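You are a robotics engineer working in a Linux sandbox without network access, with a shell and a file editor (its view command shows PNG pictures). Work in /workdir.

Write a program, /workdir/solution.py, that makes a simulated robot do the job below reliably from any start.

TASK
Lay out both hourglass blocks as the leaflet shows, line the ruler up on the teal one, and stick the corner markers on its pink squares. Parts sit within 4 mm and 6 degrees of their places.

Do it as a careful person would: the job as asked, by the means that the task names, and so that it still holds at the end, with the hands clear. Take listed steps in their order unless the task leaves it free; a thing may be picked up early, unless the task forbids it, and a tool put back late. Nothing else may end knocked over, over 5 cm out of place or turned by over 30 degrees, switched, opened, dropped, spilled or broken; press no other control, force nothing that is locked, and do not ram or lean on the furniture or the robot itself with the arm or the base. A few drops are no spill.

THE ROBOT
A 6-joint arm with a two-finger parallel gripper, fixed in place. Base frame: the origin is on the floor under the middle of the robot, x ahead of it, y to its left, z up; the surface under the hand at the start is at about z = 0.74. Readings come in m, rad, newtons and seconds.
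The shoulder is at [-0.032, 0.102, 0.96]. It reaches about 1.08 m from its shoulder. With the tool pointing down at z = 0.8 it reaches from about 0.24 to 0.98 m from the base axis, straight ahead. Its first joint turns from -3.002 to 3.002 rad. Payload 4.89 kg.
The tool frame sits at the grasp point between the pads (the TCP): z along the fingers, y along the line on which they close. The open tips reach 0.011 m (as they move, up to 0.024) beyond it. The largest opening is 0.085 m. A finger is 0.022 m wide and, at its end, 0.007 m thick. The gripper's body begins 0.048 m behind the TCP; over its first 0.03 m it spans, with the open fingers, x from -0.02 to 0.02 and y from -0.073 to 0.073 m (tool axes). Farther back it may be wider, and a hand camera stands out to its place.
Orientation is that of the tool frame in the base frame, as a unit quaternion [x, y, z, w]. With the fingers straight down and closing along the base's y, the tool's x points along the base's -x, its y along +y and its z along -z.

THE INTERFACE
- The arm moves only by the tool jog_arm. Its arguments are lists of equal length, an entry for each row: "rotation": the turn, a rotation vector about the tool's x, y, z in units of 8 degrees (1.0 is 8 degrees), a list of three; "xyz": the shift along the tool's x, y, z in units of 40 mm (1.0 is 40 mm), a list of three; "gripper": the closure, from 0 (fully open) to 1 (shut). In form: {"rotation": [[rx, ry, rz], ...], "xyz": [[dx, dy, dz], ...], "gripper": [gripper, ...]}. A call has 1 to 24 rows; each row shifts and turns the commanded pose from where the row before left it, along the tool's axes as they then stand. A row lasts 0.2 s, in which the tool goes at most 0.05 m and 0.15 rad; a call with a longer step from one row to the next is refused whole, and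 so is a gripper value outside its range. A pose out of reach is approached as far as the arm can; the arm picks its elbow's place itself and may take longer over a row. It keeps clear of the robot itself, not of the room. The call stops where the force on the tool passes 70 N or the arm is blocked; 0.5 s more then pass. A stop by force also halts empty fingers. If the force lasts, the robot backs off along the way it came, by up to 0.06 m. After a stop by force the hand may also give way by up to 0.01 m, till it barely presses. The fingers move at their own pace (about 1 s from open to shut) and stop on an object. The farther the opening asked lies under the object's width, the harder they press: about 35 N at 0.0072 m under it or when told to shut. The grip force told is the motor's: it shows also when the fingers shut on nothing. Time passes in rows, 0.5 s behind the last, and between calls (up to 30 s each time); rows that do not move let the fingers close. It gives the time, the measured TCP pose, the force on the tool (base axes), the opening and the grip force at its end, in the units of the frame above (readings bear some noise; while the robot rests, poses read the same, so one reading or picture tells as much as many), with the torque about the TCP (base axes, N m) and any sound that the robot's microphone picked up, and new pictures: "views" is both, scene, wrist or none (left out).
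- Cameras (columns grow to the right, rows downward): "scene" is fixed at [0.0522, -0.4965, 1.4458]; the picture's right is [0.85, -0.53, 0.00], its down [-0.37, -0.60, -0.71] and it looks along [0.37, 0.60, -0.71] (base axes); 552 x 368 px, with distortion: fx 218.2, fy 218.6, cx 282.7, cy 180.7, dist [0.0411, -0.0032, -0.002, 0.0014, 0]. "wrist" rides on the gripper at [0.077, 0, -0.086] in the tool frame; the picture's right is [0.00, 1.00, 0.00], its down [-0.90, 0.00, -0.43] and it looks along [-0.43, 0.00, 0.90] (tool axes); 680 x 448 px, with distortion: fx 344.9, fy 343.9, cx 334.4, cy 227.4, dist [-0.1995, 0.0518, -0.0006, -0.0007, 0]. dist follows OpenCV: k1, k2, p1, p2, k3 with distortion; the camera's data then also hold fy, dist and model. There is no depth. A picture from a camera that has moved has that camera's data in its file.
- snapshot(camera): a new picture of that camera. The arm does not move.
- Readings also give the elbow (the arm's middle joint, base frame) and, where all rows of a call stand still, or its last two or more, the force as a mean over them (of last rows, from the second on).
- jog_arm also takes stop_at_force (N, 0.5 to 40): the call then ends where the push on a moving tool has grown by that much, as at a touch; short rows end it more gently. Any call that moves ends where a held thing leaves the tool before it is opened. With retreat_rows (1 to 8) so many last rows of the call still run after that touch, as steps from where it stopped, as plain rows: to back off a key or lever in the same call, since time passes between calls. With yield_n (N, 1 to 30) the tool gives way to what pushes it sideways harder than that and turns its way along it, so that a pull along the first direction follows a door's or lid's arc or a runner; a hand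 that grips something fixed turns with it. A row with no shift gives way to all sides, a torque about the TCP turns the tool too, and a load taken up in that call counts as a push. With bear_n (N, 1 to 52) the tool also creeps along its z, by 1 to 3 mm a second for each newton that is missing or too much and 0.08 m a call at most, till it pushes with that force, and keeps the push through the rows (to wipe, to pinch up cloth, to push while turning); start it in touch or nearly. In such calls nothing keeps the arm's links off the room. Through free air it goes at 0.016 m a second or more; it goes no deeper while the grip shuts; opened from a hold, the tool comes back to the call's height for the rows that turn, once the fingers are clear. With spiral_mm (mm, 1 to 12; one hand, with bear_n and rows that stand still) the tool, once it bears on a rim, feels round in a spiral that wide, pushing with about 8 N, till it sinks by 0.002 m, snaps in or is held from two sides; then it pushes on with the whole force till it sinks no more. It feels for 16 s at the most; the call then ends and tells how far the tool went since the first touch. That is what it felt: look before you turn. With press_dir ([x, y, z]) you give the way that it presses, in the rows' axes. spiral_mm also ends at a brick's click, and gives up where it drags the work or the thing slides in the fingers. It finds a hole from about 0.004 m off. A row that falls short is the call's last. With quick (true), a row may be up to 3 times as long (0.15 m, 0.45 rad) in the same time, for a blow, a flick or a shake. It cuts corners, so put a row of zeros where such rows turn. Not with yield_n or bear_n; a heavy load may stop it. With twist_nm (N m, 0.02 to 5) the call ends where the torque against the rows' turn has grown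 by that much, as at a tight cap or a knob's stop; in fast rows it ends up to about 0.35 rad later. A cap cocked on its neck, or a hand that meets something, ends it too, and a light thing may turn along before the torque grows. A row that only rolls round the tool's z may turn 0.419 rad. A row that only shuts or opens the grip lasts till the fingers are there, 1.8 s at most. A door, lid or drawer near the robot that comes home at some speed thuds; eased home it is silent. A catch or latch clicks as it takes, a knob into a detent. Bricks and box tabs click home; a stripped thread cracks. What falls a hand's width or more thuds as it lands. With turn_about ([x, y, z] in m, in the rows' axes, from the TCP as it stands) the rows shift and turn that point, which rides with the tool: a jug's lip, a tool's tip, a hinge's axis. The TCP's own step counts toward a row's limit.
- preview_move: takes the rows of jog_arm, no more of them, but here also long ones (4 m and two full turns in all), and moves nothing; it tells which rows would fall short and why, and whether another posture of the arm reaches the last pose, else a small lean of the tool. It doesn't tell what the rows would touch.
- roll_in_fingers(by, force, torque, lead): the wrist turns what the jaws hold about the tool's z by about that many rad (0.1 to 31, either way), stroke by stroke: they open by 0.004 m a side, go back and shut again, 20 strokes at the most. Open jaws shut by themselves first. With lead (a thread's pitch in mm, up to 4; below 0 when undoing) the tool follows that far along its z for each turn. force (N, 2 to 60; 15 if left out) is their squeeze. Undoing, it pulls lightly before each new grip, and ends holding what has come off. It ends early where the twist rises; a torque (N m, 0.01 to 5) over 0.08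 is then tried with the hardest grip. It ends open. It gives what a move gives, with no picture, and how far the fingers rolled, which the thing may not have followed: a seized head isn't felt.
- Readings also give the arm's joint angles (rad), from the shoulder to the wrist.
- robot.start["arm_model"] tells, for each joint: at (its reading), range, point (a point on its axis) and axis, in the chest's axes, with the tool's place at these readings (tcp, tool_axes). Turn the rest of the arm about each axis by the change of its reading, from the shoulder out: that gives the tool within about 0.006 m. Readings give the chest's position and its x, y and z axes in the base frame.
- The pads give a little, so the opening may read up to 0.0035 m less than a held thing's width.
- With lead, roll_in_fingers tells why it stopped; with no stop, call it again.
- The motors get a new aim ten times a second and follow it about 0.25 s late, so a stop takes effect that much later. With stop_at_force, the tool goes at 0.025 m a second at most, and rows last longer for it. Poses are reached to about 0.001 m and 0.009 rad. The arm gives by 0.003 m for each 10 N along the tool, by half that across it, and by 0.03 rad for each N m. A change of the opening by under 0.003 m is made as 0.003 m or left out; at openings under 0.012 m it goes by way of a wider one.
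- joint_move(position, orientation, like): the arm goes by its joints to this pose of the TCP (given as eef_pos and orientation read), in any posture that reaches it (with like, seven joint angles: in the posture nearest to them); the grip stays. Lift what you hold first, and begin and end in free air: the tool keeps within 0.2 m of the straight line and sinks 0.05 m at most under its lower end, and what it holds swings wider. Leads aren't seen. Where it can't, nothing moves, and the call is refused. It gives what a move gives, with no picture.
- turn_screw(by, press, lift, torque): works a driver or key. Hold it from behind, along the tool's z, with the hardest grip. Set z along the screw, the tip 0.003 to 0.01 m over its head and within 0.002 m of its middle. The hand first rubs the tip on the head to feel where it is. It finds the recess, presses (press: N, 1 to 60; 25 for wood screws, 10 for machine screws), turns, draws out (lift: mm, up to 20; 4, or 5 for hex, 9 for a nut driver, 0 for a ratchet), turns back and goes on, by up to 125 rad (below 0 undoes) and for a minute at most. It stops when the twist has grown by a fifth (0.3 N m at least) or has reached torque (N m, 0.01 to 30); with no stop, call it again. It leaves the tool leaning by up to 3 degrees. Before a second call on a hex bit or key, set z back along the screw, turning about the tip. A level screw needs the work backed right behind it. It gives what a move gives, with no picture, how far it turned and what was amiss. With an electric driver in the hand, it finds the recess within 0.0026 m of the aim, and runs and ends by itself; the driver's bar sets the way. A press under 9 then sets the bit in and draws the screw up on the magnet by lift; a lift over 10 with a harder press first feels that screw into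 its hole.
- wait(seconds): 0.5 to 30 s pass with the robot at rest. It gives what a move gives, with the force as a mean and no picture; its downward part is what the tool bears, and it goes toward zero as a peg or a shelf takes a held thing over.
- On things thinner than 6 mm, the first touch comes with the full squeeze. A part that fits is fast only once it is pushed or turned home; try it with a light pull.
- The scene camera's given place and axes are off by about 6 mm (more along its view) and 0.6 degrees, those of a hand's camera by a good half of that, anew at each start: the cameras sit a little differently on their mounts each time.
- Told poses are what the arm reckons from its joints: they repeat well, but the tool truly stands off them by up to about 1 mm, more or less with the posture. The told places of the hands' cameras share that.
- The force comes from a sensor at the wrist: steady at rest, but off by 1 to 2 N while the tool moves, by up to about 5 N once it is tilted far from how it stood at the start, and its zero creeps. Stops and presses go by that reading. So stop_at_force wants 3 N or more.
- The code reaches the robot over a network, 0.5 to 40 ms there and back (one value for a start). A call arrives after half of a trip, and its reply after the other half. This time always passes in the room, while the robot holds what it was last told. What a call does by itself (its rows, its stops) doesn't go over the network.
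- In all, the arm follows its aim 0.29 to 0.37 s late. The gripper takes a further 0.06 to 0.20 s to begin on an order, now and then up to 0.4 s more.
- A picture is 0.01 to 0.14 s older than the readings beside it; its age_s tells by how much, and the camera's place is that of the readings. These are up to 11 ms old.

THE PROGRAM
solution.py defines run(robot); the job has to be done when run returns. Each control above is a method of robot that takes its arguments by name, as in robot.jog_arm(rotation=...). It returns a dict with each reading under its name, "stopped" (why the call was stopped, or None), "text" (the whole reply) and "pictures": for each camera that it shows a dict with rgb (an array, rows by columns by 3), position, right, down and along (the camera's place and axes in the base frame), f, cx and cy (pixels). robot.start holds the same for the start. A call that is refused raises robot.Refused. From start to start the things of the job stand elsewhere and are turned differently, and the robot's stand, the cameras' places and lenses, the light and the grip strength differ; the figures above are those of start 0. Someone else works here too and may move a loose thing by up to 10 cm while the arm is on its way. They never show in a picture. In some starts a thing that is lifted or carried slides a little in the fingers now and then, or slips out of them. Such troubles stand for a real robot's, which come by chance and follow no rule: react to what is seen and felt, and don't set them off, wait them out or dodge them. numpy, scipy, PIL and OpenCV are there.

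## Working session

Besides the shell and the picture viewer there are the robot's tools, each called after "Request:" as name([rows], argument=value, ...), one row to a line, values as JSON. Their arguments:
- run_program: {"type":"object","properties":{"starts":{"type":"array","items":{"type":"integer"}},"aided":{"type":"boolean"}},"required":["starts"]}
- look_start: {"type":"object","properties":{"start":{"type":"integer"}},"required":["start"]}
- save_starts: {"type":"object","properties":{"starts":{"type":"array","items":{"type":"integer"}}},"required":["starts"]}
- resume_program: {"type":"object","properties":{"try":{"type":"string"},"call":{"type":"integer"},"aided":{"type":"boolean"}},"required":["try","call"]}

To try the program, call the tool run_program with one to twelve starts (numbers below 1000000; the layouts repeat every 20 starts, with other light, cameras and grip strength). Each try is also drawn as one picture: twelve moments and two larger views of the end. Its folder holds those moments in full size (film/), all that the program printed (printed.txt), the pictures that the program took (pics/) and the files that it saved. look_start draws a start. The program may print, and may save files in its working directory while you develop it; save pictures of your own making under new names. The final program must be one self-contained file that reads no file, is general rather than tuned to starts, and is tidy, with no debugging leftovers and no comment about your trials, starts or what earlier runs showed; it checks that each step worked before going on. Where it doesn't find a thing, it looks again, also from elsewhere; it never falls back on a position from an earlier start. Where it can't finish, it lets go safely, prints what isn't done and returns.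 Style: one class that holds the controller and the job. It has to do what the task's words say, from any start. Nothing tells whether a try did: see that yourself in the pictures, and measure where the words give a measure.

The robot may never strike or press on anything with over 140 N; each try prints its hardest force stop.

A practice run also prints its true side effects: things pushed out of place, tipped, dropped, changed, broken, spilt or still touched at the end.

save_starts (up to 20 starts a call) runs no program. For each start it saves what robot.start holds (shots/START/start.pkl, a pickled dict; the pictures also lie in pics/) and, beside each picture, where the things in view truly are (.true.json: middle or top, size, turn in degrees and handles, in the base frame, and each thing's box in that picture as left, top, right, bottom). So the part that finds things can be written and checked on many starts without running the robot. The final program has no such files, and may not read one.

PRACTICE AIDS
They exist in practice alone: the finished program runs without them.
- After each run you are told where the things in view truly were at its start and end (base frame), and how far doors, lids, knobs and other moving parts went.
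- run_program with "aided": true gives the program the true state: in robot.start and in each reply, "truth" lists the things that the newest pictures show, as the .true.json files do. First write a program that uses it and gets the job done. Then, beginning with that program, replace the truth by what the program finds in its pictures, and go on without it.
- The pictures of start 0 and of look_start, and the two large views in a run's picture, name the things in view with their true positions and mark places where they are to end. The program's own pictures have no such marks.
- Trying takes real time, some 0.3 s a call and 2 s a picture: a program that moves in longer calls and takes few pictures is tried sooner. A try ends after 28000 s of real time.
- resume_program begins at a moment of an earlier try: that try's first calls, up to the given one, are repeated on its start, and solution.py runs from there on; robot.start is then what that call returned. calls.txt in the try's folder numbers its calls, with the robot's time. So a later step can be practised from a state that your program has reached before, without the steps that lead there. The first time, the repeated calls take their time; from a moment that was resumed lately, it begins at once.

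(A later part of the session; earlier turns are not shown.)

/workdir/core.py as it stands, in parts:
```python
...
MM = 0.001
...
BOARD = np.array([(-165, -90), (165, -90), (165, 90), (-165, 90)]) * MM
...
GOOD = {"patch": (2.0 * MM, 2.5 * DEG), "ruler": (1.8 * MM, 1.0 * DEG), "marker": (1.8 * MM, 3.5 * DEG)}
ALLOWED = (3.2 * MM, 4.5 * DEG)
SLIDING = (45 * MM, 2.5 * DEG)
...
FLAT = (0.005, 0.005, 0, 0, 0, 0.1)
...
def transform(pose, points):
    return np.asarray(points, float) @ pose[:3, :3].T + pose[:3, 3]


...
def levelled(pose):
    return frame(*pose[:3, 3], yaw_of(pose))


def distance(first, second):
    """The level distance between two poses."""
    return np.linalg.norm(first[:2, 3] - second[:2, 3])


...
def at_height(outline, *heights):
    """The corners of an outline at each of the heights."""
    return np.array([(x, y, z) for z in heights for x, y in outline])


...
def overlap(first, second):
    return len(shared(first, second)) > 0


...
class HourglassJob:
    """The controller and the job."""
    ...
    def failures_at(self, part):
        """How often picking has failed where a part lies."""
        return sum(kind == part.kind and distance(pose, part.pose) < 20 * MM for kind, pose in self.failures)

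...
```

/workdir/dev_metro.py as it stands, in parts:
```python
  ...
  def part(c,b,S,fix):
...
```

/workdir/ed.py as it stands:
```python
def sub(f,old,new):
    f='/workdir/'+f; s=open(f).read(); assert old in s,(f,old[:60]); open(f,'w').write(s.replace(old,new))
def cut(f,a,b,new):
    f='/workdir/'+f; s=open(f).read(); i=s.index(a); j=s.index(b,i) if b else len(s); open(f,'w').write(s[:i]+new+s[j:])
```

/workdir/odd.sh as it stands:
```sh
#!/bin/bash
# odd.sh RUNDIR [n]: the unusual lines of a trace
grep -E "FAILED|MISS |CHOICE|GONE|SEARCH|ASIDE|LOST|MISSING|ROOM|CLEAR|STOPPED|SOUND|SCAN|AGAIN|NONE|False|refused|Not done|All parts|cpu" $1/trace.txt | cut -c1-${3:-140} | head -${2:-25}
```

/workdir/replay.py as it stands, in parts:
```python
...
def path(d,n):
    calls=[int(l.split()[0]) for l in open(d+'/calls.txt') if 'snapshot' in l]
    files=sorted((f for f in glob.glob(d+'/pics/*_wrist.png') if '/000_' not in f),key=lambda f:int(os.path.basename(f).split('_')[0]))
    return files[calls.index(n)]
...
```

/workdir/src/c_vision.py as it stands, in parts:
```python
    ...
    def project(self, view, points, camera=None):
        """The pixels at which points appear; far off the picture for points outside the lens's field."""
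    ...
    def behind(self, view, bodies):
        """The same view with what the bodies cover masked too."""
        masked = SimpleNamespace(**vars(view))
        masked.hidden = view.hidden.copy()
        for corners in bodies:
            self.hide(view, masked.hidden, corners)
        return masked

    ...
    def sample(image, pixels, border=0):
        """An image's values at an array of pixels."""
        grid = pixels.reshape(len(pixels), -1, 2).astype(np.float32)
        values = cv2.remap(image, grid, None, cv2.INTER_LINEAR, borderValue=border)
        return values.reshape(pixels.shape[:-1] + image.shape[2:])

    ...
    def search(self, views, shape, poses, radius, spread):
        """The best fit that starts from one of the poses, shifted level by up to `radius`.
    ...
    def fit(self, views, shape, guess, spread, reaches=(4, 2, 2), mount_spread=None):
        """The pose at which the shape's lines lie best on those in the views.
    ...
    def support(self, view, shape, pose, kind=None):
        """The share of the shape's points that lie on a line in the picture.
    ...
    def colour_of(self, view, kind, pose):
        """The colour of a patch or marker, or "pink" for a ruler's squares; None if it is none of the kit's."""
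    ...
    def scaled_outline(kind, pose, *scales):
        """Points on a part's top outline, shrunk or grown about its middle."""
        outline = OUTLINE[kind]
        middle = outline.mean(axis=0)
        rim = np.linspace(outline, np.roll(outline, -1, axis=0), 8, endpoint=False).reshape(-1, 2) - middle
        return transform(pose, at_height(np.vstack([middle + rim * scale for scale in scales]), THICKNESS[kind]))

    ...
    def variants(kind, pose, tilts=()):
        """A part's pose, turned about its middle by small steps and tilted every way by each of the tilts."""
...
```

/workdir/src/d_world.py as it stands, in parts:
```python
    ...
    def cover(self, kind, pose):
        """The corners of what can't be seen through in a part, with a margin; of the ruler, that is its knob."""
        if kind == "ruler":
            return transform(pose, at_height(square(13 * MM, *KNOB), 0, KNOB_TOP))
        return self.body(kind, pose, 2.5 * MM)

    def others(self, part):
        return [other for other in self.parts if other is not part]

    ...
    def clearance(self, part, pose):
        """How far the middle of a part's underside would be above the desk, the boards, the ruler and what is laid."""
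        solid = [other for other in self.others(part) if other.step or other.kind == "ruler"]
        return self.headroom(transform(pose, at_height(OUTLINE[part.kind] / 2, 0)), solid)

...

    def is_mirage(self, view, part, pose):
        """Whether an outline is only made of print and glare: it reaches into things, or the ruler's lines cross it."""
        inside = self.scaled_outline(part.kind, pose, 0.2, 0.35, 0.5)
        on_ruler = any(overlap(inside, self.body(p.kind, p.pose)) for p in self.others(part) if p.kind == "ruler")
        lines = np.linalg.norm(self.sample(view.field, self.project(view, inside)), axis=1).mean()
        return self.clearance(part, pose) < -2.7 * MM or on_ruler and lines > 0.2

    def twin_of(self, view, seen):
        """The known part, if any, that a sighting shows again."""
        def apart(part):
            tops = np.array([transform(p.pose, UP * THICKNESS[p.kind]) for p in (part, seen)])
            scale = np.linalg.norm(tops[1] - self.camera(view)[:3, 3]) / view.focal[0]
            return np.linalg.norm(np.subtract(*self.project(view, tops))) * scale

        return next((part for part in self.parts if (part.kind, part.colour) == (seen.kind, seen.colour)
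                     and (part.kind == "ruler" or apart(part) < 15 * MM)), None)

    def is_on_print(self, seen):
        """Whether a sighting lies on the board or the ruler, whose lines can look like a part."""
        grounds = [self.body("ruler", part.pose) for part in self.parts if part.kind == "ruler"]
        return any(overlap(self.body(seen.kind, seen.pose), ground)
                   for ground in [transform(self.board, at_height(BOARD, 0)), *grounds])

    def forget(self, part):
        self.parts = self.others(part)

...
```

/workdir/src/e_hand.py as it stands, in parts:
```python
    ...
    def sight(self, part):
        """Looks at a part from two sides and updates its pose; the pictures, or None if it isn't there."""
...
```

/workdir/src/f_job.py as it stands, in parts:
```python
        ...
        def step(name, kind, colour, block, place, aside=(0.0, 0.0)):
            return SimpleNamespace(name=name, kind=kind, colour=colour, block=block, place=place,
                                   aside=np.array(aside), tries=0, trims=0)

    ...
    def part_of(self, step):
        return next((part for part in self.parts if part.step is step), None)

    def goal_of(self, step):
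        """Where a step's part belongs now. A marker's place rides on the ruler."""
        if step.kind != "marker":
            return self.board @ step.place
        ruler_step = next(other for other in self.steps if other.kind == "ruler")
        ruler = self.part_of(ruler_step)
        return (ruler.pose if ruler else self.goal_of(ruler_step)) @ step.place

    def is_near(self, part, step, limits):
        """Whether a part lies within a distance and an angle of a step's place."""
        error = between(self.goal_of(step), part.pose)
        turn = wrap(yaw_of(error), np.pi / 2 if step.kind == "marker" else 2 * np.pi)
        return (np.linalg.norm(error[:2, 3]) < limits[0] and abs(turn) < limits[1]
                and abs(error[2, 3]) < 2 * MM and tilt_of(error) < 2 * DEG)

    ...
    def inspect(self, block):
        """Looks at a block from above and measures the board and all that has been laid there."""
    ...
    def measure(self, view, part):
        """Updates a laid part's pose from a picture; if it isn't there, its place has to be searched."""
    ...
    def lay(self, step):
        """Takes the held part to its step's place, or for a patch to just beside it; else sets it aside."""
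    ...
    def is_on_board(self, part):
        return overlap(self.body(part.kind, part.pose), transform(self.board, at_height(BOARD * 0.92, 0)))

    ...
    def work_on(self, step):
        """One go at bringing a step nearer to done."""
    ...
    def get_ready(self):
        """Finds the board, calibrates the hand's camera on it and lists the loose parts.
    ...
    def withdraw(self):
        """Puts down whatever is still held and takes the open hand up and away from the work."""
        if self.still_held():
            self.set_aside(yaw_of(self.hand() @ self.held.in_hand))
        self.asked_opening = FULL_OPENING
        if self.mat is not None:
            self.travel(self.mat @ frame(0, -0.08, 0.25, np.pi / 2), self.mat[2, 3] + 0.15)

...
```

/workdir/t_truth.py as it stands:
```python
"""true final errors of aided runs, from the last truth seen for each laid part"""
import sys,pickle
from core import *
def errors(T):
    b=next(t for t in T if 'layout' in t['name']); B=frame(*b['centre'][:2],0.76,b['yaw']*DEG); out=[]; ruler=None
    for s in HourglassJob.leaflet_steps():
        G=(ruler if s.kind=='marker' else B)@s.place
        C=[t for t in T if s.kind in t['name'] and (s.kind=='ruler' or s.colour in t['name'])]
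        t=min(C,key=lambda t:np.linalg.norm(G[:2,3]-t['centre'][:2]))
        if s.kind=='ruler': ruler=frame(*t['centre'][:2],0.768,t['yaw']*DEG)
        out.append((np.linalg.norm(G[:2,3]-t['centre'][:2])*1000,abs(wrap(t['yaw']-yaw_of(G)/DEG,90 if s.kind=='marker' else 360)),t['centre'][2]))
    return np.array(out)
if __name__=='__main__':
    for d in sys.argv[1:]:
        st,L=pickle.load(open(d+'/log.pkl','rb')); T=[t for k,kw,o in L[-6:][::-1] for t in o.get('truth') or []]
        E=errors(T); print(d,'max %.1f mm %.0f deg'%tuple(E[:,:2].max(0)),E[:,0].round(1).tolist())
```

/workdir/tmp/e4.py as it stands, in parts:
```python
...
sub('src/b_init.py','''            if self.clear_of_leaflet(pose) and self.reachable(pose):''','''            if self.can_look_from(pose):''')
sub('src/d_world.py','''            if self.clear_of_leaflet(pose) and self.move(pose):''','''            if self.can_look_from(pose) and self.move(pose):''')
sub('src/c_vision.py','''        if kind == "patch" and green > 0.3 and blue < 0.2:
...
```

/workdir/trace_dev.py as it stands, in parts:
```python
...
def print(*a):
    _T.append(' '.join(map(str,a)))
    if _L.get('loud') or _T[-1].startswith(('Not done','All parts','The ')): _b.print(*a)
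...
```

```bash
cd /workdir && sed -n 1100,1345p solution.py
```

```text
        start, pressing = self.hand(), bool(self.state["stopped"]) and self.hand()[2, 3] < touch[2, 3] + 3 * MM
        for rests in (3, 1, 1):
            left = shift - (self.hand()[:2, 3] - start[:2, 3])
            if not pressing or np.linalg.norm(left) < 0.5 * MM:
                break
            self.follow([self.aim] * rests + self.route(self.aim, frame(*left) @ self.aim, 2 * MM), bear_n=4)
            pressing = not self.state["stopped"]
            self.aim[2, 3] = self.hand()[2, 3] - 1.5 * MM * pressing
        part.pose = frame(*(self.hand()[:2, 3] - start[:2, 3])) @ part.pose
        self.move(frame(z=0.025) @ self.aim, 0.01)
        return pressing

    def make_room(self, part):
        """Slides a patch that can't be gripped where it lies on the board to the nearest place where it can."""
        underside, start = at_height(PATCH_CORNERS * 0.95, 0), part.pose
        for reach, way in product((0.014, 0.026, 0.04), yaw_of(self.board) + np.arange(0, 360, 22.5) * DEG):
            shift = reach * np.array([np.cos(way), np.sin(way)])
            stages = [frame(*shift * share) @ start for share in (0.3, 0.6, 1.0)]
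            if all(abs(self.headroom(transform(stage, underside), self.others(part))) < MM for stage in stages):
                part.pose = stages[-1]
                roomy = self.is_on_board(part) and self.grip_choices(part, part.pose)
                part.pose = start
                if roomy:
                    self.slide(part, shift)
                    return
    # ------------------------------------------------------------------ the job

    @staticmethod
    def leaflet_steps():
        """Every part's place in the board's frame, in the leaflet's order."""
        def step(name, kind, colour, block, place, aside=(0.0, 0.0)):
            return SimpleNamespace(name=name, kind=kind, colour=colour, block=block, place=place,
                                   aside=np.array(aside), tries=0, trims=0)

        steps = [step(f"the {colour} {side} patch of block {block + 1}", "patch", colour, block,
                      frame(*BLOCK_CENTRES[block], yaw=turn) @ frame(y=PATCH_FROM_CENTRE), aside)
                 for block, colours in enumerate(BLOCK_COLOURS) for colour, (side, turn, aside) in zip(colours, SIDES)]
        overhang = RULER_HALF - BLOCK / 2
        ruler = frame(*BLOCK_CENTRES[1]) @ frame(overhang, -overhang, THICKNESS["patch"])
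        steps.append(step("the ruler", "ruler", "pink", 1, ruler))
        return steps + [step(f"corner marker {number + 1}", "marker", "white", 1, frame(x, y, THICKNESS["ruler"]))
                        for number, (x, y) in enumerate(PINK_SQUARES)]

    def part_of(self, step):
        return next((part for part in self.parts if part.step is step), None)

    def goal_of(self, step):
        """Where a step's part belongs now. A marker's place rides on the ruler."""
        if step.kind != "marker":
            return self.board @ step.place
        ruler_step = next(other for other in self.steps if other.kind == "ruler")
        ruler = self.part_of(ruler_step)
        return (ruler.pose if ruler else self.goal_of(ruler_step)) @ step.place

    def is_near(self, part, step, limits):
        """Whether a part lies within a distance and an angle of a step's place."""
        error = between(self.goal_of(step), part.pose)
        turn = wrap(yaw_of(error), np.pi / 2 if step.kind == "marker" else 2 * np.pi)
        return (np.linalg.norm(error[:2, 3]) < limits[0] and abs(turn) < limits[1]
                and abs(error[2, 3]) < 2 * MM and tilt_of(error) < 2 * DEG)

    def is_done(self, step, at_last=False):
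        part = self.part_of(step)
        return bool(part) and self.is_near(part, step, ALLOWED if at_last or step.trims >= 3 else GOOD[step.kind])

    def inspect(self, block):
        """Looks at a block from above and measures the board and all that has been laid there."""
        def view_block():
            place = transform(self.board, (*BLOCK_CENTRES[block], 0))
            return self.look_at(place, yaw_of(self.board) + np.pi / 2, 0.21)

        before, view = self.board, view_block()
        if not self.track_board(view) or distance(before, self.board) > 0.015:
            if distance(before, self.board) == 0 and not self.find_board_again():
                return
            view = view_block()
            self.track_board(view)
        for step in self.steps:
            part = self.part_of(step)
            if part and step.block == block:
                self.measure(view, part)

    def measure(self, view, part):
        """Updates a laid part's pose from a picture; if it isn't there, its place has to be searched."""
        shape = self.shapes[part.kind]
        others = [p for p in self.parts if p is not part and p.pose[2, 3] > part.pose[2, 3] + 2 * MM]
        covers = [self.cover(p.kind, p.pose) for p in others + [part] * (part.kind == "ruler")]
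        view = self.behind(view, covers + ([self.cover(self.held.kind, view.hand @ self.held.in_hand)] if self.held else []))
        pose = self.fit([view], shape, levelled(part.pose), FLAT)
        if self.support(view, shape, pose) < 0.7:
            other = self.search([view], shape, self.variants(part.kind, levelled(part.pose)), 12 * MM, FLAT)
            pose = max(pose, other, key=lambda p: self.support(view, shape, p))
        under_ruler = any(p.kind == "ruler" and overlap(self.body(p.kind, p.pose), pose[None, :3, 3] + at_height(square(MM), 0))
                          for p in others)
        if self.support(view, shape, pose) > 0.45 and (part.kind != "patch" or under_ruler
                                                       or self.colour_of(view, "patch", pose) == part.colour):
            part.pose = pose
        else:
            self.forget(part)
            self.unsearched.append(part.pose[:3, 3])

    def lay(self, step):
        """Takes the held part to its step's place, or for a patch to just beside it; else sets it aside."""
        part = self.held
        for _ in range(4):
            goal = self.landing(step)
            release = self.release_pose(part.kind, goal, part.in_hand)
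            by_corner = self.opening() < GRIP_WIDTH[part.kind] - 3 * MM
            if by_corner or tilt_of(release) > MOST_LEAN or not self.suits_arm(release, self.opening()):
                break
            if not self.hover(goal):
                break
            view = self.look()
            if not self.see_held(view) or not (self.track_board(view) or self.find_board_again()):
                break
            if not self.still_held():
                break
            if distance(goal, self.landing(step)) < 8 * MM:
                if self.lower(self.landing(step)):
                    self.let_go(goal[2, 3])
                    part.step = step
                    return
                self.unsearched.append(goal[:3, 3])
                break
        if self.still_held():
            self.set_aside(yaw_of(self.goal_of(step)))

    def landing(self, step):
        """Where the held part is set down: as near its place as leaves room for the fingers."""
        goal = self.goal_of(step)
        for share in (1.0, 1.2, 1.4):
            landing = frame(*(self.board[:2, :2] @ step.aside * share)) @ goal
            release = self.release_pose(step.kind, landing, self.held.in_hand)
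            if self.finger_room(release, GRIP_WIDTH[step.kind], 3.5 * MM) > -1.5 * MM:
                break
        return landing

    def choose(self, step):
        """The most promising loose part for a step, looked for anew if there is none."""
        if all(self.failures_at(part) > 1 for part in self.spares(step)):
            self.survey(step)
        goal = self.goal_of(step)
        return min(self.spares(step), default=None,
                   key=lambda part: 5 * (self.failures_at(part) + distance(part.pose, goal) - 2 * part.support)
                   - 20 * self.is_on_board(part) + min((c.cost for c in self.grip_choices(part, goal)), default=40))

    def is_on_board(self, part):
        return overlap(self.body(part.kind, part.pose), transform(self.board, at_height(BOARD * 0.92, 0)))

    def in_the_way(self, step, part):
        """The topmost of what has to go before a step: strays on the board, and later parts on top of its own."""
        goal = self.goal_of(step)
        strays = [p for p in self.parts if p.step is None and self.is_on_board(p) and self.failures_at(p) < 3]
        on_top = [p for p in self.parts if p.step and p.step.block == step.block and p.pose[2, 3] > goal[2, 3] + 2 * MM]
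        topmost = max(strays + on_top, key=lambda p: p.pose[2, 3], default=None)
        return None if topmost is part else topmost

    def clear_away(self, part):
        views = self.sight(part)
        if views and self.is_on_board(part) and self.pick(part, levelled(part.pose), views):
            self.set_aside(yaw_of(part.pose))

    def work_on(self, step):
        """One go at bringing a step nearer to done."""
        part, goal = self.part_of(step) or self.choose(step), self.goal_of(step)
        if part is None:
            step.tries += 3
        elif self.in_the_way(step, part):
            self.clear_away(self.in_the_way(step, part))
        elif part.step and part.kind == "patch" and self.is_near(part, step, SLIDING):
            step.trims += distance(part.pose, goal) < 5 * MM
            if not self.slide(part, goal[:2, 3] - part.pose[:2, 3]):
                part.step = None
        else:
            was_laid, part.step = bool(part.step), None
            step.trims += was_laid
            self.asked_opening = GRIP_WIDTH[part.kind] + 16 * MM
            views = self.sight(part)
            if views and not was_laid and self.is_near(part, step, SLIDING if part.kind == "patch" else GOOD[part.kind]):
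                part.step = step
            elif views and self.pick(part, goal, views):
                self.lay(step)
        while self.unsearched:
            self.scan(self.unsearched.pop(), 0.3)
        if self.part_of(step):
            self.inspect(step.block)

    def do_steps(self):
        """Works on the first step that isn't done, till a last look at both blocks finds none."""
        checked = False
        while True:
            step = next((step for step in self.steps if not self.is_done(step)), None)
            if step is None and checked or step is not None and step.tries >= 20:
                return
            checked = step is None
            if checked:
                for block in range(len(BLOCK_CENTRES)):
                    self.inspect(block)
            else:
                step.tries += 1
                self.work_on(step)

    def get_ready(self):
        """Finds the board, calibrates the hand's camera on it and lists the loose parts.

        The mat's place follows from the board's in the first picture, before anyone can have shifted that.
        """
        first_view = None
        for _ in range(3):
            view = self.find_board()
            if view is not None and first_view is None:
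                first_view, self.mat = view, self.board @ frame(z=-BOARD_THICKNESS)
            if view is not None and self.calibrate(view):
                guess = frame(*self.mat[:2, 3], self.board[2, 3], yaw_of(self.mat))
                board = self.fit([first_view], self.shapes["board"], guess, FLAT, (10, 6, 4, 2, 2))
                self.mat = board @ frame(z=-BOARD_THICKNESS)
                self.survey()
                return True
        return False

    def withdraw(self):
        """Puts down whatever is still held and takes the open hand up and away from the work."""
        if self.still_held():
            self.set_aside(yaw_of(self.hand() @ self.held.in_hand))
        self.asked_opening = FULL_OPENING
        if self.mat is not None:
            self.travel(self.mat @ frame(0, -0.08, 0.25, np.pi / 2), self.mat[2, 3] + 0.15)

    def run(self):
        try:
            if self.get_ready():
                self.do_steps()
            else:
                print("The layout board wasn't found.")
        except self.robot.Refused as refusal:
            print(f"The robot refused a move: {refusal}")
        self.withdraw()
        left = [step.name for step in self.steps if not self.is_done(step, at_last=True)]
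        print("Not done: " + ", ".join(left) + "." if left else "All parts are in their places.")


def run(robot):
    HourglassJob(robot).run()
```

```bash
cd /workdir && cat ed.py && grep -n "def measure" -A22 src/f_job.py && python3 - <<'E'
import re
s=open('solution.py').read()
for i,l in enumerate(s.split('\n'),1):
    if len(l)>120: print(i,len(l),l.strip()[:80])
names=re.findall(r'^([A-Z_]+) =',s,re.M)+re.findall(r'def (\w+)',s)
for n in names:
    if len(re.findall(r'\b'+n+r'\b',s))<2: print('unused',n)
E
python3 -m pyflakes solution.py 2>&1 | head
```

```text
def sub(f,old,new):
    f='/workdir/'+f; s=open(f).read(); assert old in s,(f,old[:60]); open(f,'w').write(s.replace(old,new))
def cut(f,a,b,new):
    f='/workdir/'+f; s=open(f).read(); i=s.index(a); j=s.index(b,i) if b else len(s); open(f,'w').write(s[:i]+new+s[j:])
58:    def measure(self, view, part):
59-        """Updates a laid part's pose from a picture; if it isn't there, its place has to be searched."""
60-        shape = self.shapes[part.kind]
61-        others = [p for p in self.parts if p is not part and p.pose[2, 3] > part.pose[2, 3] + 2 * MM]
62-        covers = [self.cover(p.kind, p.pose) for p in others + [part] * (part.kind == "ruler")]
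63-        view = self.behind(view, covers + ([self.cover(self.held.kind, view.hand @ self.held.in_hand)] if self.held else []))
64-        pose = self.fit([view], shape, levelled(part.pose), FLAT)
65-        if self.support(view, shape, pose) < 0.7:
66-            other = self.search([view], shape, self.variants(part.kind, levelled(part.pose)), 12 * MM, FLAT)
67-            pose = max(pose, other, key=lambda p: self.support(view, shape, p))
68-        under_ruler = any(p.kind == "ruler" and overlap(self.body(p.kind, p.pose), pose[None, :3, 3] + at_height(square(MM), 0))
69-                          for p in others)
70-        if self.support(view, shape, pose) > 0.45 and (part.kind != "patch" or under_ruler
71-                                                       or self.colour_of(view, "patch", pose) == part.colour):
72-            part.pose = pose
73-        else:
74-            self.forget(part)
75-            self.unsearched.append(part.pose[:3, 3])
76-
77-    def lay(self, step):
78-        """Takes the held part to its step's place, or for a patch to just beside it; else sets it aside."""
79-        part = self.held
80-        for _ in range(4):
1187 125 view = self.behind(view, covers + ([self.cover(self.held.kind, view.hand @ self.
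1192 128 under_ruler = any(p.kind == "ruler" and overlap(self.body(p.kind, p.pose), pose[
1278 121 if views and not was_laid and self.is_near(part, step, SLIDING if part.kind == "
unused __init__
python3.13: No module named pyflakes
```

```bash
cd /workdir && cat > tmp/e5.py <<'E'
import sys; sys.path.insert(0,'/workdir')
from ed import *
cut('src/f_job.py','    def measure(self, view, part):','    def lay(self, step):','''    def measure(self, view, part):
        """Updates a laid part's pose from a picture; if it isn't there, its place has to be searched."""
        shape = self.shapes[part.kind]
        higher = [other for other in self.parts if other.pose[2, 3] > part.pose[2, 3] + 2 * MM]
        view = self.behind(view, [self.cover(p.kind, p.pose) for p in higher + [part] * (part.kind == "ruler")])
        pose = self.fit([view], shape, levelled(part.pose), FLAT)
        if self.support(view, shape, pose) < 0.7:
            other = self.search([view], shape, self.variants(part.kind, levelled(part.pose)), 12 * MM, FLAT)
            pose = max(pose, other, key=lambda p: self.support(view, shape, p))
        # The ruler tints what lies under it, so only a bare patch has to show its colour.
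        bare_patch = part.kind == "patch" and not self.meets_ruler(self.scaled_outline(part.kind, pose, 0.1), higher)
        if self.support(view, shape, pose) < 0.45 or bare_patch and self.colour_of(view, "patch", pose) != part.colour:
            self.forget(part)
            self.unsearched.append(part.pose[:3, 3])
        else:
            part.pose = pose

''')
sub('src/f_job.py','''            views = self.sight(part)
            if views and not was_laid and self.is_near(part, step, SLIDING if part.kind == "patch" else GOOD[part.kind]):
''','''            views, near_enough = self.sight(part), SLIDING if part.kind == "patch" else GOOD[part.kind]
            if views and not was_laid and self.is_near(part, step, near_enough):
''')
cut('src/d_world.py','    def is_mirage(','    def twin_of(','''    def meets_ruler(self, corners, parts):
        """Whether a ruler among the parts lies over or under an area."""
        return any(overlap(corners, self.body(part.kind, part.pose)) for part in parts if part.kind == "ruler")

    def is_mirage(self, view, part, pose):
        """Whether an outline is only made of print and glare: it reaches into things, or the ruler's lines cross it."""
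        inside = self.scaled_outline(part.kind, pose, 0.2, 0.35, 0.5)
        lines = np.linalg.norm(self.sample(view.field, self.project(view, inside)), axis=1).mean()
        return self.clearance(part, pose) < -2.7 * MM or lines > 0.2 and self.meets_ruler(inside, self.others(part))

''')
cut('src/d_world.py','    def is_on_print(','    def forget(','''    def is_on_print(self, seen):
        """Whether a sighting lies on the board or the ruler, whose printed lines can look like a part."""
        body = self.body(seen.kind, seen.pose)
        return overlap(body, transform(self.board, at_height(BOARD, 0))) or self.meets_ruler(body, self.parts)

''')
E
python3 tmp/e5.py && cat build.py && tail -5 src/b_init.py && head -3 src/c_vision.py src/f_job.py && tail -3 src/e_hand.py && python3 build.py trace_dev.py
```

```text
import glob,sys
text=''.join(open(f).read() for f in sorted(glob.glob('src/*.py')))
open('core.py','w').write(text)
for extra in sys.argv[1:]: text+='\n\n'+open(extra).read()
open('solution.py','w').write(text)
            pose = self.looking_at(place, yaw, gap, pitch, roll)
            if self.can_look_from(pose):
                self.travel(pose, self.travel_height())
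                break
        return self.look()
==> src/c_vision.py <==
    # ------------------------------------------------------------------ shapes

    @staticmethod

==> src/f_job.py <==
    # ------------------------------------------------------------------ the job

    @staticmethod
                if roomy:
                    self.slide(part, shift)
                    return
```

```bash
cd /workdir && echo >> src/b_init.py && echo >> src/e_hand.py && python3 build.py trace_dev.py && grep -n -B2 -- "# ------" solution.py | head -50; python3 -c "import ast;ast.parse(open('solution.py').read())"
```

```text
174-        self.arm_offset = np.hypot(x, y) * np.sin(np.arctan2(y, x) - self.state["joint angles"][0])
175-
176:    # ------------------------------------------------------------------ the arm
--
304-        return self.look()
305-
306:    # ------------------------------------------------------------------ shapes
--
359-                "ruler": self.shape(ruler, 3 * MM)}
360-
361:    # ------------------------------------------------------------------ pictures
--
452-        return np.median(self.sample(view.rgb, pixels[seen]), axis=0) + 3 if seen.mean() > 0.3 else None
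453-
454:    # ------------------------------------------------------------------ finding shapes
--
682-        return sorted(found, key=lambda part: -part.support)[:1 if kind == "ruler" else None]
683-
684:    # ------------------------------------------------------------------ the board
--
765-        return False
766-
767:    # ------------------------------------------------------------------ the parts
--
890-        return places[np.unravel_index(np.argmax(merit), merit.shape)]
891-
892:    # ------------------------------------------------------------------ picking
--
1052-        return True
1053-
1054:    # ------------------------------------------------------------------ putting down
--
1127-                    return
1128-
1129:    # ------------------------------------------------------------------ the job
```

Request:
run_program(starts=[211,214,208,1,6], aided=true)

```text
start 211: the program ran to its end; ended at 522 s after 389 calls; force stops 0; side effects: none; picture: runs/016_start211/film.png
truly, at the start (base frame, m): gridded layout board middle [0.604, 0.223, 0.756], turned -44.0 degrees; white triangle patch middle [0.458, 0.394, 0.752], turned 46.0 degrees; navy triangle patch middle [0.372, 0.567, 0.752], turned -149.0 degrees; white triangle patch middle [0.738, -0.17, 0.752], turned -153.0 degrees; navy triangle patch middle [0.376, 0.163, 0.752], turned -120.0 degrees; teal triangle patch middle [0.392, 0.458, 0.752], turned 46.0 degrees; white triangle patch middle [0.649, -0.08, 0.752], turned 3.0 degrees; teal triangle patch middle [0.335, 0.331, 0.752], turned -61.0 degrees; white triangle patch middle [0.51, 0.0, 0.749], turned -79.0 degrees; knobbed square ruler middle [0.906, 0.032, 0.761], turned -172.0 degrees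; white corner marker middle [0.299, 0.264, 0.752], turned -12.0 degrees; white corner marker middle [0.524, 0.438, 0.752], turned 142.0 degrees; brown project board middle [0.566, 0.184, 0.744], turned -44.0 degrees
truly, at the end (base frame, m): gridded layout board middle [0.604, 0.224, 0.756], turned -44.0 degrees; white triangle patch middle [0.678, 0.17, 0.764], turned -134.0 degrees; navy triangle patch middle [0.525, 0.319, 0.764], turned 46.0 degrees; white triangle patch middle [0.636, 0.21, 0.764], turned 46.0 degrees; navy triangle patch middle [0.567, 0.278, 0.764], turned -134.0 degrees; teal triangle patch middle [0.637, 0.169, 0.764], turned 135.0 degrees; white triangle patch middle [0.566, 0.319, 0.764], turned -44.0 degrees; teal triangle patch middle [0.678, 0.21, 0.764], turned -44.0 degrees; white triangle patch middle [0.525, 0.276, 0.764], turned 136.0 degrees; knobbed square ruler middle [0.658, 0.162, 0.781], turned -44.0 degrees; white corner marker middle [0.738, 0.176, 0.775], turned 47.0 degrees; white corner marker middle [0.659, 0.094, 0.775], turned 136.0 degrees; white corner marker middle [0.576, 0.174, 0.775], turned 136.0 degrees; brown project board middle [0.566, 0.184, 0.744], turned -44.0 degrees; hourglass blocks leaflet middle [0.74, 0.417, 0.873], turned -45.0 degrees
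All parts are in their places.

start 214: the program ran to its end; ended at 846 s after 681 calls; force stops 0; side effects: none; picture: runs/016_start214/film.png
truly, at the start (base frame, m): gridded layout board middle [0.609, 0.286, 0.756], turned -45.0 degrees; white triangle patch middle [0.465, 0.458, 0.752], turned 45.0 degrees; navy triangle patch middle [0.284, 0.434, 0.752], turned -135.0 degrees; white triangle patch middle [0.787, -0.076, 0.752], turned -10.0 degrees; navy triangle patch middle [0.402, 0.242, 0.752], turned -134.0 degrees; teal triangle patch middle [0.383, 0.588, 0.752], turned 161.0 degrees; white triangle patch middle [0.69, 0.043, 0.752], turned -116.0 degrees; teal triangle patch middle [0.35, 0.368, 0.752], turned -135.0 degrees; white triangle patch middle [0.535, 0.092, 0.752], turned -69.0 degrees; knobbed square ruler middle [0.92, 0.088, 0.761], turned -175.0 degrees; white corner marker middle [0.297, 0.542, 0.752], turned -25.0 degrees; white corner marker middle [0.188, 0.455, 0.752], turned -116.0 degrees; white corner marker middle [0.188, 0.398, 0.749], turned 40.0 degrees; brown project board middle [0.57, 0.247, 0.744], turned -45.0 degrees
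truly, at the end (base frame, m): gridded layout board middle [0.609, 0.287, 0.756], turned -45.0 degrees; white triangle patch middle [0.683, 0.232, 0.764], turned -135.0 degrees; navy triangle patch middle [0.532, 0.383, 0.764], turned 45.0 degrees; white triangle patch middle [0.531, 0.34, 0.764], turned 135.0 degrees; navy triangle patch middle [0.573, 0.341, 0.764], turned -135.0 degrees; teal triangle patch middle [0.683, 0.273, 0.764], turned -45.0 degrees; white triangle patch middle [0.573, 0.383, 0.764], turned -45.0 degrees; teal triangle patch middle [0.641, 0.231, 0.764], turned 136.0 degrees; white triangle patch middle [0.642, 0.272, 0.764], turned 45.0 degrees; knobbed square ruler middle [0.663, 0.225, 0.781], turned -45.0 degrees; white corner marker middle [0.743, 0.239, 0.775], turned -45.0 degrees; white corner marker middle [0.662, 0.158, 0.775], turned -135.0 degrees; white corner marker middle [0.581, 0.238, 0.775], turned 45.0 degrees; brown project board middle [0.57, 0.248, 0.744], turned -45.0 degrees; hourglass blocks leaflet middle [0.8, 0.461, 0.873], turned -34.0 degrees
All parts are in their places.

start 208: the program ran to its end; ended at 526 s after 395 calls; force stops 0; side effects: none; picture: runs/016_start208/film.png
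truly, at the start (base frame, m): gridded layout board middle [0.569, 0.254, 0.756], turned -44.0 degrees; white triangle patch middle [0.423, 0.425, 0.752], turned 46.0 degrees; navy triangle patch middle [0.182, 0.363, 0.752], turned -35.0 degrees; white triangle patch middle [0.738, -0.125, 0.752], turned -88.0 degrees; navy triangle patch middle [0.349, 0.217, 0.752], turned 152.0 degrees; teal triangle patch middle [0.421, 0.531, 0.752], turned 50.0 degrees; white triangle patch middle [0.594, -0.047, 0.752], turned 3.0 degrees; teal triangle patch middle [0.281, 0.311, 0.752], turned 42.0 degrees; white triangle patch middle [0.469, 0.107, 0.752], turned 99.0 degrees; knobbed square ruler middle [0.836, 0.038, 0.761], turned -26.0 degrees; white corner marker middle [0.255, 0.411, 0.752], turned -97.0 degrees; white corner marker middle [0.337, 0.43, 0.752], turned 44.0 degrees; white corner marker middle [0.321, 0.509, 0.752], turned -63.0 degrees; brown project board middle [0.531, 0.215, 0.744], turned -44.0 degrees; hourglass blocks leaflet middle [0.753, 0.435, 0.873], turned -53.0 degrees
truly, at the end (base frame, m): gridded layout board middle [0.569, 0.255, 0.756], turned -44.0 degrees; white triangle patch middle [0.643, 0.201, 0.764], turned -134.0 degrees; navy triangle patch middle [0.533, 0.309, 0.764], turned -135.0 degrees; white triangle patch middle [0.601, 0.241, 0.764], turned 46.0 degrees; navy triangle patch middle [0.491, 0.35, 0.764], turned 46.0 degrees; teal triangle patch middle [0.602, 0.2, 0.764], turned 135.0 degrees; white triangle patch middle [0.491, 0.308, 0.764], turned 136.0 degrees; teal triangle patch middle [0.643, 0.242, 0.764], turned -45.0 degrees; white triangle patch middle [0.532, 0.35, 0.764], turned -44.0 degrees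; knobbed square ruler middle [0.623, 0.194, 0.781], turned -44.0 degrees; white corner marker middle [0.704, 0.208, 0.775], turned -134.0 degrees; white corner marker middle [0.624, 0.125, 0.775], turned -43.0 degrees; white corner marker middle [0.541, 0.206, 0.775], turned -44.0 degrees; brown project board middle [0.531, 0.215, 0.744], turned -44.0 degrees; hourglass blocks leaflet middle [0.753, 0.435, 0.873], turned -53.0 degrees
All parts are in their places.

start 1: the program ran to its end; ended at 543 s after 433 calls; force stops 0; side effects: none; picture: runs/016_start1/film.png
truly, at the start (base frame, m): gridded layout board middle [0.498, 0.254, 0.756], turned -46.0 degrees; white triangle patch middle [0.354, 0.441, 0.752], turned 59.0 degrees; navy triangle patch middle [0.176, 0.406, 0.752], turned -136.0 degrees; white triangle patch middle [0.678, -0.131, 0.752], turned -44.0 degrees; navy triangle patch middle [0.308, 0.237, 0.752], turned -58.0 degrees; teal triangle patch middle [0.292, 0.495, 0.752], turned 44.0 degrees; white triangle patch middle [0.558, -0.042, 0.752], turned -125.0 degrees; teal triangle patch middle [0.241, 0.339, 0.752], turned -136.0 degrees; white triangle patch middle [0.387, 0.099, 0.752], turned 114.0 degrees; knobbed square ruler middle [0.778, -0.016, 0.761], turned -44.0 degrees; white corner marker middle [0.216, 0.237, 0.751], turned -176.0 degrees; white corner marker middle [0.079, 0.427, 0.752], turned 131.0 degrees; hourglass blocks leaflet middle [0.645, 0.461, 0.873], turned -54.0 degrees; brown project board middle [0.459, 0.216, 0.744], turned -46.0 degrees
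truly, at the end (base frame, m): gridded layout board middle [0.499, 0.255, 0.756], turned -46.0 degrees; white triangle patch middle [0.571, 0.198, 0.764], turned -136.0 degrees; navy triangle patch middle [0.463, 0.31, 0.764], turned -136.0 degrees; white triangle patch middle [0.463, 0.351, 0.764], turned -46.0 degrees; navy triangle patch middle [0.422, 0.352, 0.764], turned 44.0 degrees; teal triangle patch middle [0.571, 0.24, 0.764], turned -46.0 degrees; white triangle patch middle [0.422, 0.31, 0.764], turned 134.0 degrees; teal triangle patch middle [0.53, 0.199, 0.764], turned 135.0 degrees; white triangle patch middle [0.531, 0.241, 0.764], turned 44.0 degrees; knobbed square ruler middle [0.551, 0.192, 0.781], turned -46.0 degrees; white corner marker middle [0.631, 0.205, 0.775], turned -136.0 degrees; white corner marker middle [0.47, 0.207, 0.775], turned 134.0 degrees; white corner marker middle [0.55, 0.125, 0.775], turned 135.0 degrees; brown project board middle [0.459, 0.216, 0.744], turned -46.0 degrees; hourglass blocks leaflet middle [0.645, 0.461, 0.873], turned -54.0 degrees
All parts are in their places.

start 6: the program ran to its end; ended at 535 s after 412 calls; force stops 0; side effects: none; picture: runs/016_start6/film.png
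truly, at the start (base frame, m): gridded layout board middle [0.573, 0.18, 0.756], turned -45.0 degrees; white triangle patch middle [0.43, 0.352, 0.752], turned 45.0 degrees; navy triangle patch middle [0.231, 0.459, 0.749], turned -140.0 degrees; white triangle patch middle [0.765, -0.166, 0.752], turned -43.0 degrees; navy triangle patch middle [0.43, 0.112, 0.752], turned -50.0 degrees; teal triangle patch middle [0.364, 0.418, 0.752], turned 45.0 degrees; white triangle patch middle [0.635, -0.079, 0.752], turned -135.0 degrees; teal triangle patch middle [0.29, 0.155, 0.75], turned 14.0 degrees; white triangle patch middle [0.523, -0.038, 0.752], turned 90.0 degrees; knobbed square ruler middle [0.846, 0.002, 0.761], turned 136.0 degrees; white corner marker middle [0.351, 0.536, 0.752], turned 124.0 degrees; white corner marker middle [0.166, 0.376, 0.749], turned 134.0 degrees; white corner marker middle [0.238, 0.225, 0.752], turned -52.0 degrees; brown project board middle [0.535, 0.141, 0.744], turned -45.0 degrees
truly, at the end (base frame, m): gridded layout board middle [0.574, 0.181, 0.756], turned -45.0 degrees; white triangle patch middle [0.606, 0.167, 0.764], turned 45.0 degrees; navy triangle patch middle [0.538, 0.235, 0.764], turned -135.0 degrees; white triangle patch middle [0.537, 0.276, 0.764], turned -45.0 degrees; navy triangle patch middle [0.496, 0.277, 0.764], turned 45.0 degrees; teal triangle patch middle [0.606, 0.125, 0.764], turned 135.0 degrees; white triangle patch middle [0.496, 0.235, 0.764], turned 135.0 degrees; teal triangle patch middle [0.647, 0.168, 0.764], turned -45.0 degrees; white triangle patch middle [0.647, 0.125, 0.764], turned -135.0 degrees; knobbed square ruler middle [0.627, 0.119, 0.781], turned -45.0 degrees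; white corner marker middle [0.546, 0.132, 0.775], turned 45.0 degrees; white corner marker middle [0.628, 0.052, 0.775], turned -46.0 degrees; white corner marker middle [0.707, 0.134, 0.775], turned -134.0 degrees; brown project board middle [0.535, 0.142, 0.744], turned -45.0 degrees; hourglass blocks leaflet middle [0.718, 0.36, 0.873], turned -49.0 degrees
All parts are in their places.
```

```bash
cd /workdir; python3 t_truth.py runs/016_*; for d in runs/016_*; do echo == $d; ./odd.sh $d 40; done
```

```text
runs/016_start1 max 1.9 mm 1 deg [1.5, 1.7, 1.0, 0.9, 0.8, 1.5, 0.7, 0.4, 0.3, 1.9, 1.0, 0.9]
runs/016_start208 max 1.3 mm 1 deg [1.3, 0.7, 1.0, 0.3, 0.7, 0.1, 0.6, 0.4, 0.2, 0.5, 1.0, 1.1]
runs/016_start211 max 1.2 mm 1 deg [1.0, 0.5, 0.5, 1.2, 0.7, 1.0, 0.6, 0.4, 1.1, 0.6, 0.2, 1.1]
runs/016_start214 max 1.5 mm 1 deg [0.7, 0.6, 0.1, 1.4, 0.9, 0.4, 0.6, 0.7, 1.0, 1.5, 1.4, 1.2]
runs/016_start6 max 2.3 mm 1 deg [1.0, 1.1, 0.1, 0.8, 0.5, 1.4, 0.8, 0.7, 0.2, 2.3, 1.4, 0.3]
== runs/016_start1
 124 #101 pick FAILED (175.8 406.6 748.2 y-136.0 t0.0) w 71.3
 127 #107 sight navy patch GONE
 130 #110 scan SCAN w-p[-233,27,-2] w-p[33,-187,0] w-p[254,-163,4] t-p[-238,-125,-7] w-m[-184,-214,0] p-r[389,13,0] t-p[-316,18,1] w-m[-418,
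 417 #340 first_in_reach CHOICE turn 23 lean 31 gap 8 off 0 w 25
 438 #351 set_aside ASIDE
All parts are in their places.
cpu 39 s, pictures 89
== runs/016_start208
   STOPPED 204 stopped in row 17: the held thing left the tool; the commanded pose is now the measured one [-1.0, -0.6, 0.5]
 276 #204 hover FAILED
 283 #210 scan SCAN w-p[-222,22,-3] p-r[342,32,0] t-p[-300,97,-3] w-m[-334,-106,1] w-m[-356,12,-1] w-m[-289,-34,0] t-p[79,33,10]
All parts are in their places.
cpu 33 s, pictures 83
== runs/016_start211
 170 #133 first_in_reach CHOICE turn 180 lean 8 gap 8 off 0 w 55
All parts are in their places.
cpu 31 s, pictures 79
== runs/016_start214
 498 #391 scan SCAN 
 506 #397 scan SCAN 
 512 #403 scan SCAN w-m[-374,-219,1]
 571 #447 set_aside ASIDE
 571 #447 clear_away CLEAR
 599 #470 set_aside ASIDE
 599 #470 clear_away CLEAR
 624 #491 set_aside ASIDE
 624 #491 clear_away CLEAR
 651 #515 set_aside ASIDE
 651 #515 clear_away CLEAR
   STOPPED 534 stopped in row 6: the held thing left the tool; the commanded pose is now the measured one [0.7, -1.3, 0.6]
 673 #534 hover FAILED
 675 #537 scan SCAN w-m[10,-133,-5] w-m[130,-132,-2] w-m[204,55,0] p-r[203,-38,8]
 732 #581 set_aside ASIDE
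 732 #581 clear_away CLEAR
All parts are in their places.
cpu 77 s, pictures 139
== runs/016_start6
 242 #198 first_in_reach CHOICE turn 0 lean 25 gap 8 off 0 w 55
 267 #214 set_aside ASIDE
All parts are in their places.
cpu 35 s, pictures 82
```

```bash
cd /workdir && awk '$1>=400' runs/016_start214/trace.txt | cut -c1-220 | grep -v "^   short" | head -70
```

```text
 400 #312 see_held True (9.1 8.3 -36.6 y-89.8 t0.3) sup 0.90
 404 #314 lower True dz 0.2
 408 #319 inspect 4:0.9,0.6,-0.1 5:0.3,-1.0,0.4 6:-0.2,-0.2,0.2 7:-1.5,-0.7,0.1 8:-0.4,-0.6,-0.2 B(608.5 287.6 759.8 y-45.2 t0.0)
 415 #325 sight white marker (296.3 541.4 747.8 y-25.2 t0.0)
 425 #333 pick True (296.3 541.4 747.8 y-25.2 t0.0) w 18.7 in hand (-0.2 -0.1 -25.4 y-90.3 t0.1)
 429 #335 see_held True (0.3 -0.1 -25.4 y-0.3 t0.1) sup 1.00
 435 #339 lower True dz -0.2
 439 #344 inspect 4:0.9,0.7,-0.1 5:-0.1,-1.2,-0.0 6:-0.1,-0.1,0.2 7:-1.5,-0.6,0.1 8:-0.3,-0.6,-0.2 9:-0.9,-0.8,0.1 B(608.6 287.5 759.8 y-45.2 t0.0)
 445 #350 sight white marker (187.4 455.1 747.8 y-26.5 t0.0)
 455 #357 pick True (187.5 455.1 747.8 y-26.3 t0.0) w 18.7 in hand (0.5 0.0 -25.1 y-90.2 t0.1)
 459 #359 see_held True (0.7 0.0 -25.1 y-0.2 t0.1) sup 1.00
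 466 #364 lower True dz 0.1
 470 #369 inspect 4:0.9,0.6,-0.1 5:-0.1,-1.3,0.0 6:-0.2,-0.2,0.1 7:-1.5,-0.6,0.1 8:-0.4,-0.6,-0.2 9:-0.9,-0.9,-0.3 10:-1.0,0.4,-0.1 B(608.7 287.2 759.8 y-45.2 t0.0)
 498 #391 scan SCAN 
 506 #397 scan SCAN 
 512 #403 scan SCAN w-m[-374,-219,1]
 512 #403 survey w-m[-374,-219,1]
 520 #409 sight white marker (189.6 399.2 745.6 y-49.9 t30.4)
 534 #417 pick True (189.5 399.5 744.5 y-49.7 t30.3) w 18.7 in hand (0.1 0.3 -26.7 y-90.0 t0.4)
 537 #419 see_held True (0.6 0.3 -26.7 y0.0 t0.6) sup 1.00
 544 #424 lower True dz -0.1
 549 #429 inspect 4:0.9,0.7,-0.1 5:-0.2,-1.2,-0.1 6:-0.1,-0.1,0.2 7:-1.9,-0.8,0.3 8:-0.3,-0.5,-0.2 9:-1.0,-0.8,-0.1 10:-0.9,0.3,-0.2 11:0.2,0.4,-0.4 B(608.6 287.5 759.8 y-45.2 t0.0)
 553 #435 sight white marker (580.4 238.4 770.8 y44.0 t0.0)
 563 #442 pick True (580.4 238.4 770.8 y43.8 t0.0) w 19.3 in hand (0.2 -0.4 -26.0 y-0.1 t0.1)
 568 #445 lower True dz -0.0
 571 #447 set_aside ASIDE
 571 #447 clear_away CLEAR
 573 #450 inspect 4:0.9,0.6,-0.2 5:-0.3,-1.3,-0.1 6:-0.2,-0.2,0.2 7:-2.0,-0.9,0.5 8:-0.7,-0.9,-0.5 9:-1.0,-0.9,0.0 10:-0.9,0.4,-0.2 B(608.4 287.5 759.8 y-45.2 t0.0)
 577 #456 sight white marker (659.2 158.1 770.8 y44.3 t0.0)
 587 #463 pick True (659.3 158.1 770.8 y44.3 t0.0) w 19.3 in hand (0.5 -0.4 -25.8 y-0.1 t0.1)
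 596 #468 lower True dz 0.1
 599 #470 set_aside ASIDE
 599 #470 clear_away CLEAR
 602 #473 inspect 4:0.9,0.6,-0.1 5:-0.2,-1.4,-0.1 6:-0.1,-0.1,0.1 7:-1.9,-0.8,0.5 8:-0.7,-0.8,-0.5 9:-1.0,-0.9,0.1 B(608.4 287.5 759.8 y-45.2 t0.0)
 606 #479 sight white marker (739.9 237.5 770.8 y44.3 t0.0)
 616 #486 pick True (740.0 237.5 770.8 y44.4 t0.0) w 18.7 in hand (-0.2 -0.6 -26.0 y-0.2 t0.1)
 621 #489 lower True dz 0.4
 624 #491 set_aside ASIDE
 624 #491 clear_away CLEAR
 626 #494 inspect 4:0.9,0.7,-0.1 5:-0.3,-1.2,-0.2 6:-0.2,-0.2,0.2 7:-2.1,-0.8,0.5 8:-0.7,-0.9,-0.5 B(608.5 287.5 759.8 y-45.2 t0.0)
 629 #500 sight pink ruler (660.3 225.4 767.8 y-45.7 t0.0)
 643 #510 pick True (660.3 225.4 767.8 y-45.7 t0.0) w 21.6 in hand (-0.2 13.3 -35.6 y-45.0 t0.5)
 648 #513 lower True dz -0.1
 651 #515 set_aside ASIDE
 651 #515 clear_away CLEAR
 654 #518 inspect 4:0.7,0.2,-0.1 5:0.4,-0.5,-0.1 6:-0.2,-0.2,0.2 7:-1.1,-0.7,0.6 B(608.4 287.4 759.8 y-45.2 t0.0)
 659 #524 sight pink ruler (766.0 54.9 747.8 y-45.9 t0.0)
 671 #533 pick True (766.1 54.9 747.8 y-45.9 t0.0) w 21.6 in hand (0.4 12.4 -36.7 y-45.0 t0.5)
   STOPPED 534 stopped in row 6: the held thing left the tool; the commanded pose is now the measured one [0.7, -1.3, 0.6]
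 673 #534 hover FAILED
 675 #537 scan SCAN w-m[10,-133,-5] w-m[130,-132,-2] w-m[204,55,0] p-r[203,-38,8]
 682 #543 sight pink ruler (724.4 116.3 757.1 y-46.5 t6.1)
 696 #552 pick True (724.3 116.4 756.8 y-46.5 t5.8) w 21.6 in hand (-8.9 8.8 -35.6 y0.3 t0.3)
 698 #554 see_held True (-9.0 7.8 -35.8 y0.4 t0.6) sup 0.93
 704 #558 lower True dz 0.7
 710 #563 inspect 4:0.7,0.3,-0.0 5:0.2,-1.0,0.0 6:-0.1,-0.2,0.2 7:-2.1,-1.0,0.4 8:-0.1,-0.2,-0.0 B(608.5 287.4 759.8 y-45.2 t0.0)
 713 #569 sight pink ruler (661.1 225.7 767.8 y-45.3 t0.0)
 724 #576 pick True (661.2 225.5 767.8 y-45.2 t0.0) w 21.6 in hand (-0.3 12.6 -36.6 y-45.1 t0.2)
 730 #579 lower True dz -0.1
 732 #581 set_aside ASIDE
 732 #581 clear_away CLEAR
 735 #584 inspect 4:0.7,0.2,-0.0 5:0.5,-0.4,-0.1 6:-0.1,-0.1,0.2 7:-1.0,-0.7,0.6 B(608.4 287.4 759.8 y-45.2 t0.0)
 739 #590 sight pink ruler (766.2 54.9 747.8 y-45.3 t0.0)
 748 #597 pick True (766.3 54.8 747.8 y-45.2 t0.0) w 21.6 in hand (-0.3 12.2 -36.1 y-45.2 t0.2)
 751 #599 see_held True (-0.6 11.0 -39.4 y-45.3 t0.5) sup 0.90
 754 #601 lower True dz 0.6
 759 #606 inspect 4:0.8,0.3,0.1 5:0.4,-0.6,-0.0 6:-0.2,-0.2,0.3 7:-1.3,-0.5,0.2 8:0.3,0.6,-0.0 B(608.5 287.4 759.8 y-45.2 t0.0)
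 765 #612 sight white marker (790.9 181.0 747.8 y-45.7 t0.0)
 775 #619 pick True (790.9 181.1 747.8 y-45.8 t0.0) w 19.3 in hand (-0.4 -0.1 -25.9 y-90.0 t0.1)
 777 #621 see_held True (0.3 -0.1 -25.9 y0.0 t0.4) sup 1.00
```

```bash
cd /workdir && cat > tmp/e6.py <<'E'
import sys; sys.path.insert(0,'/workdir')
from ed import *
cut('src/f_job.py','        # The ruler tints what lies under it','    def lay(self, step):','''        # The ruler tints a patch under it and blurs its edges, so there only a clear shift is believed.
        veiled = self.meets_ruler(self.scaled_outline(part.kind, pose, 0.1), higher)
        wrong_colour = part.kind == "patch" and not veiled and self.colour_of(view, "patch", pose) != part.colour
        if wrong_colour or self.support(view, shape, pose) < 0.45:
            self.forget(part)
            self.unsearched.append(part.pose[:3, 3])
        elif not veiled or distance(pose, part.pose) > 1.8 * MM:
            part.pose = pose

''')
cut('src/f_job.py','    def is_done(','    def inspect(','''    def laid_over(self, step):
        """The parts of later steps that lie higher on a step's block."""
        height = self.goal_of(step)[2, 3] + 2 * MM
        return [part for part in self.parts if part.step and part.step.block == step.block and part.pose[2, 3] > height]

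    def is_done(self, step, at_last=False):
        """Whether a step's part is in its place: closely so, as long as that is easy to improve."""
        part, settled = self.part_of(step), at_last or step.trims >= 3 or self.laid_over(step)
        return bool(part) and self.is_near(part, step, ALLOWED if settled else GOOD[step.kind])

''')
cut('src/f_job.py','        goal = self.goal_of(step)\n        strays','        return None if topmost','''        strays = [p for p in self.parts if p.step is None and self.is_on_board(p) and self.failures_at(p) < 3]
        topmost = max(strays + self.laid_over(step), key=lambda p: p.pose[2, 3], default=None)
''')
E
python3 tmp/e6.py && cat > exp_wedge.py <<'E'
_gc=HourglassJob.grip_choices
_W={'n':0}
def _wedge(s,part,goal):
    c=_gc(s,part,goal)
    if part.kind=='patch' and not getattr(part,'wedged',False):
        deep=_W['n']%2==0
        w=[x for x in c if x.width<0.054 and (x.width>0.04)==deep]
        if w: return w
    return c
HourglassJob.grip_choices=_wedge
_pk0=HourglassJob.pick
def _pick(s,part,goal,views):
    r=_pk0(s,part,goal,views)
    if not getattr(part,'wedged',False): _W['n']+=1
    part.wedged=True
    return r
HourglassJob.pick=_pick
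def _main(j):
    j.steps=j.steps[:9]
    j.get_ready()
    for st in j.steps[:6]:
        for _ in range(5):
            if j.is_done(st): break
            j.work_on(st)
    j.withdraw()
E
python3 build.py trace_dev.py exp_wedge.py
```

```text
(no output)
```

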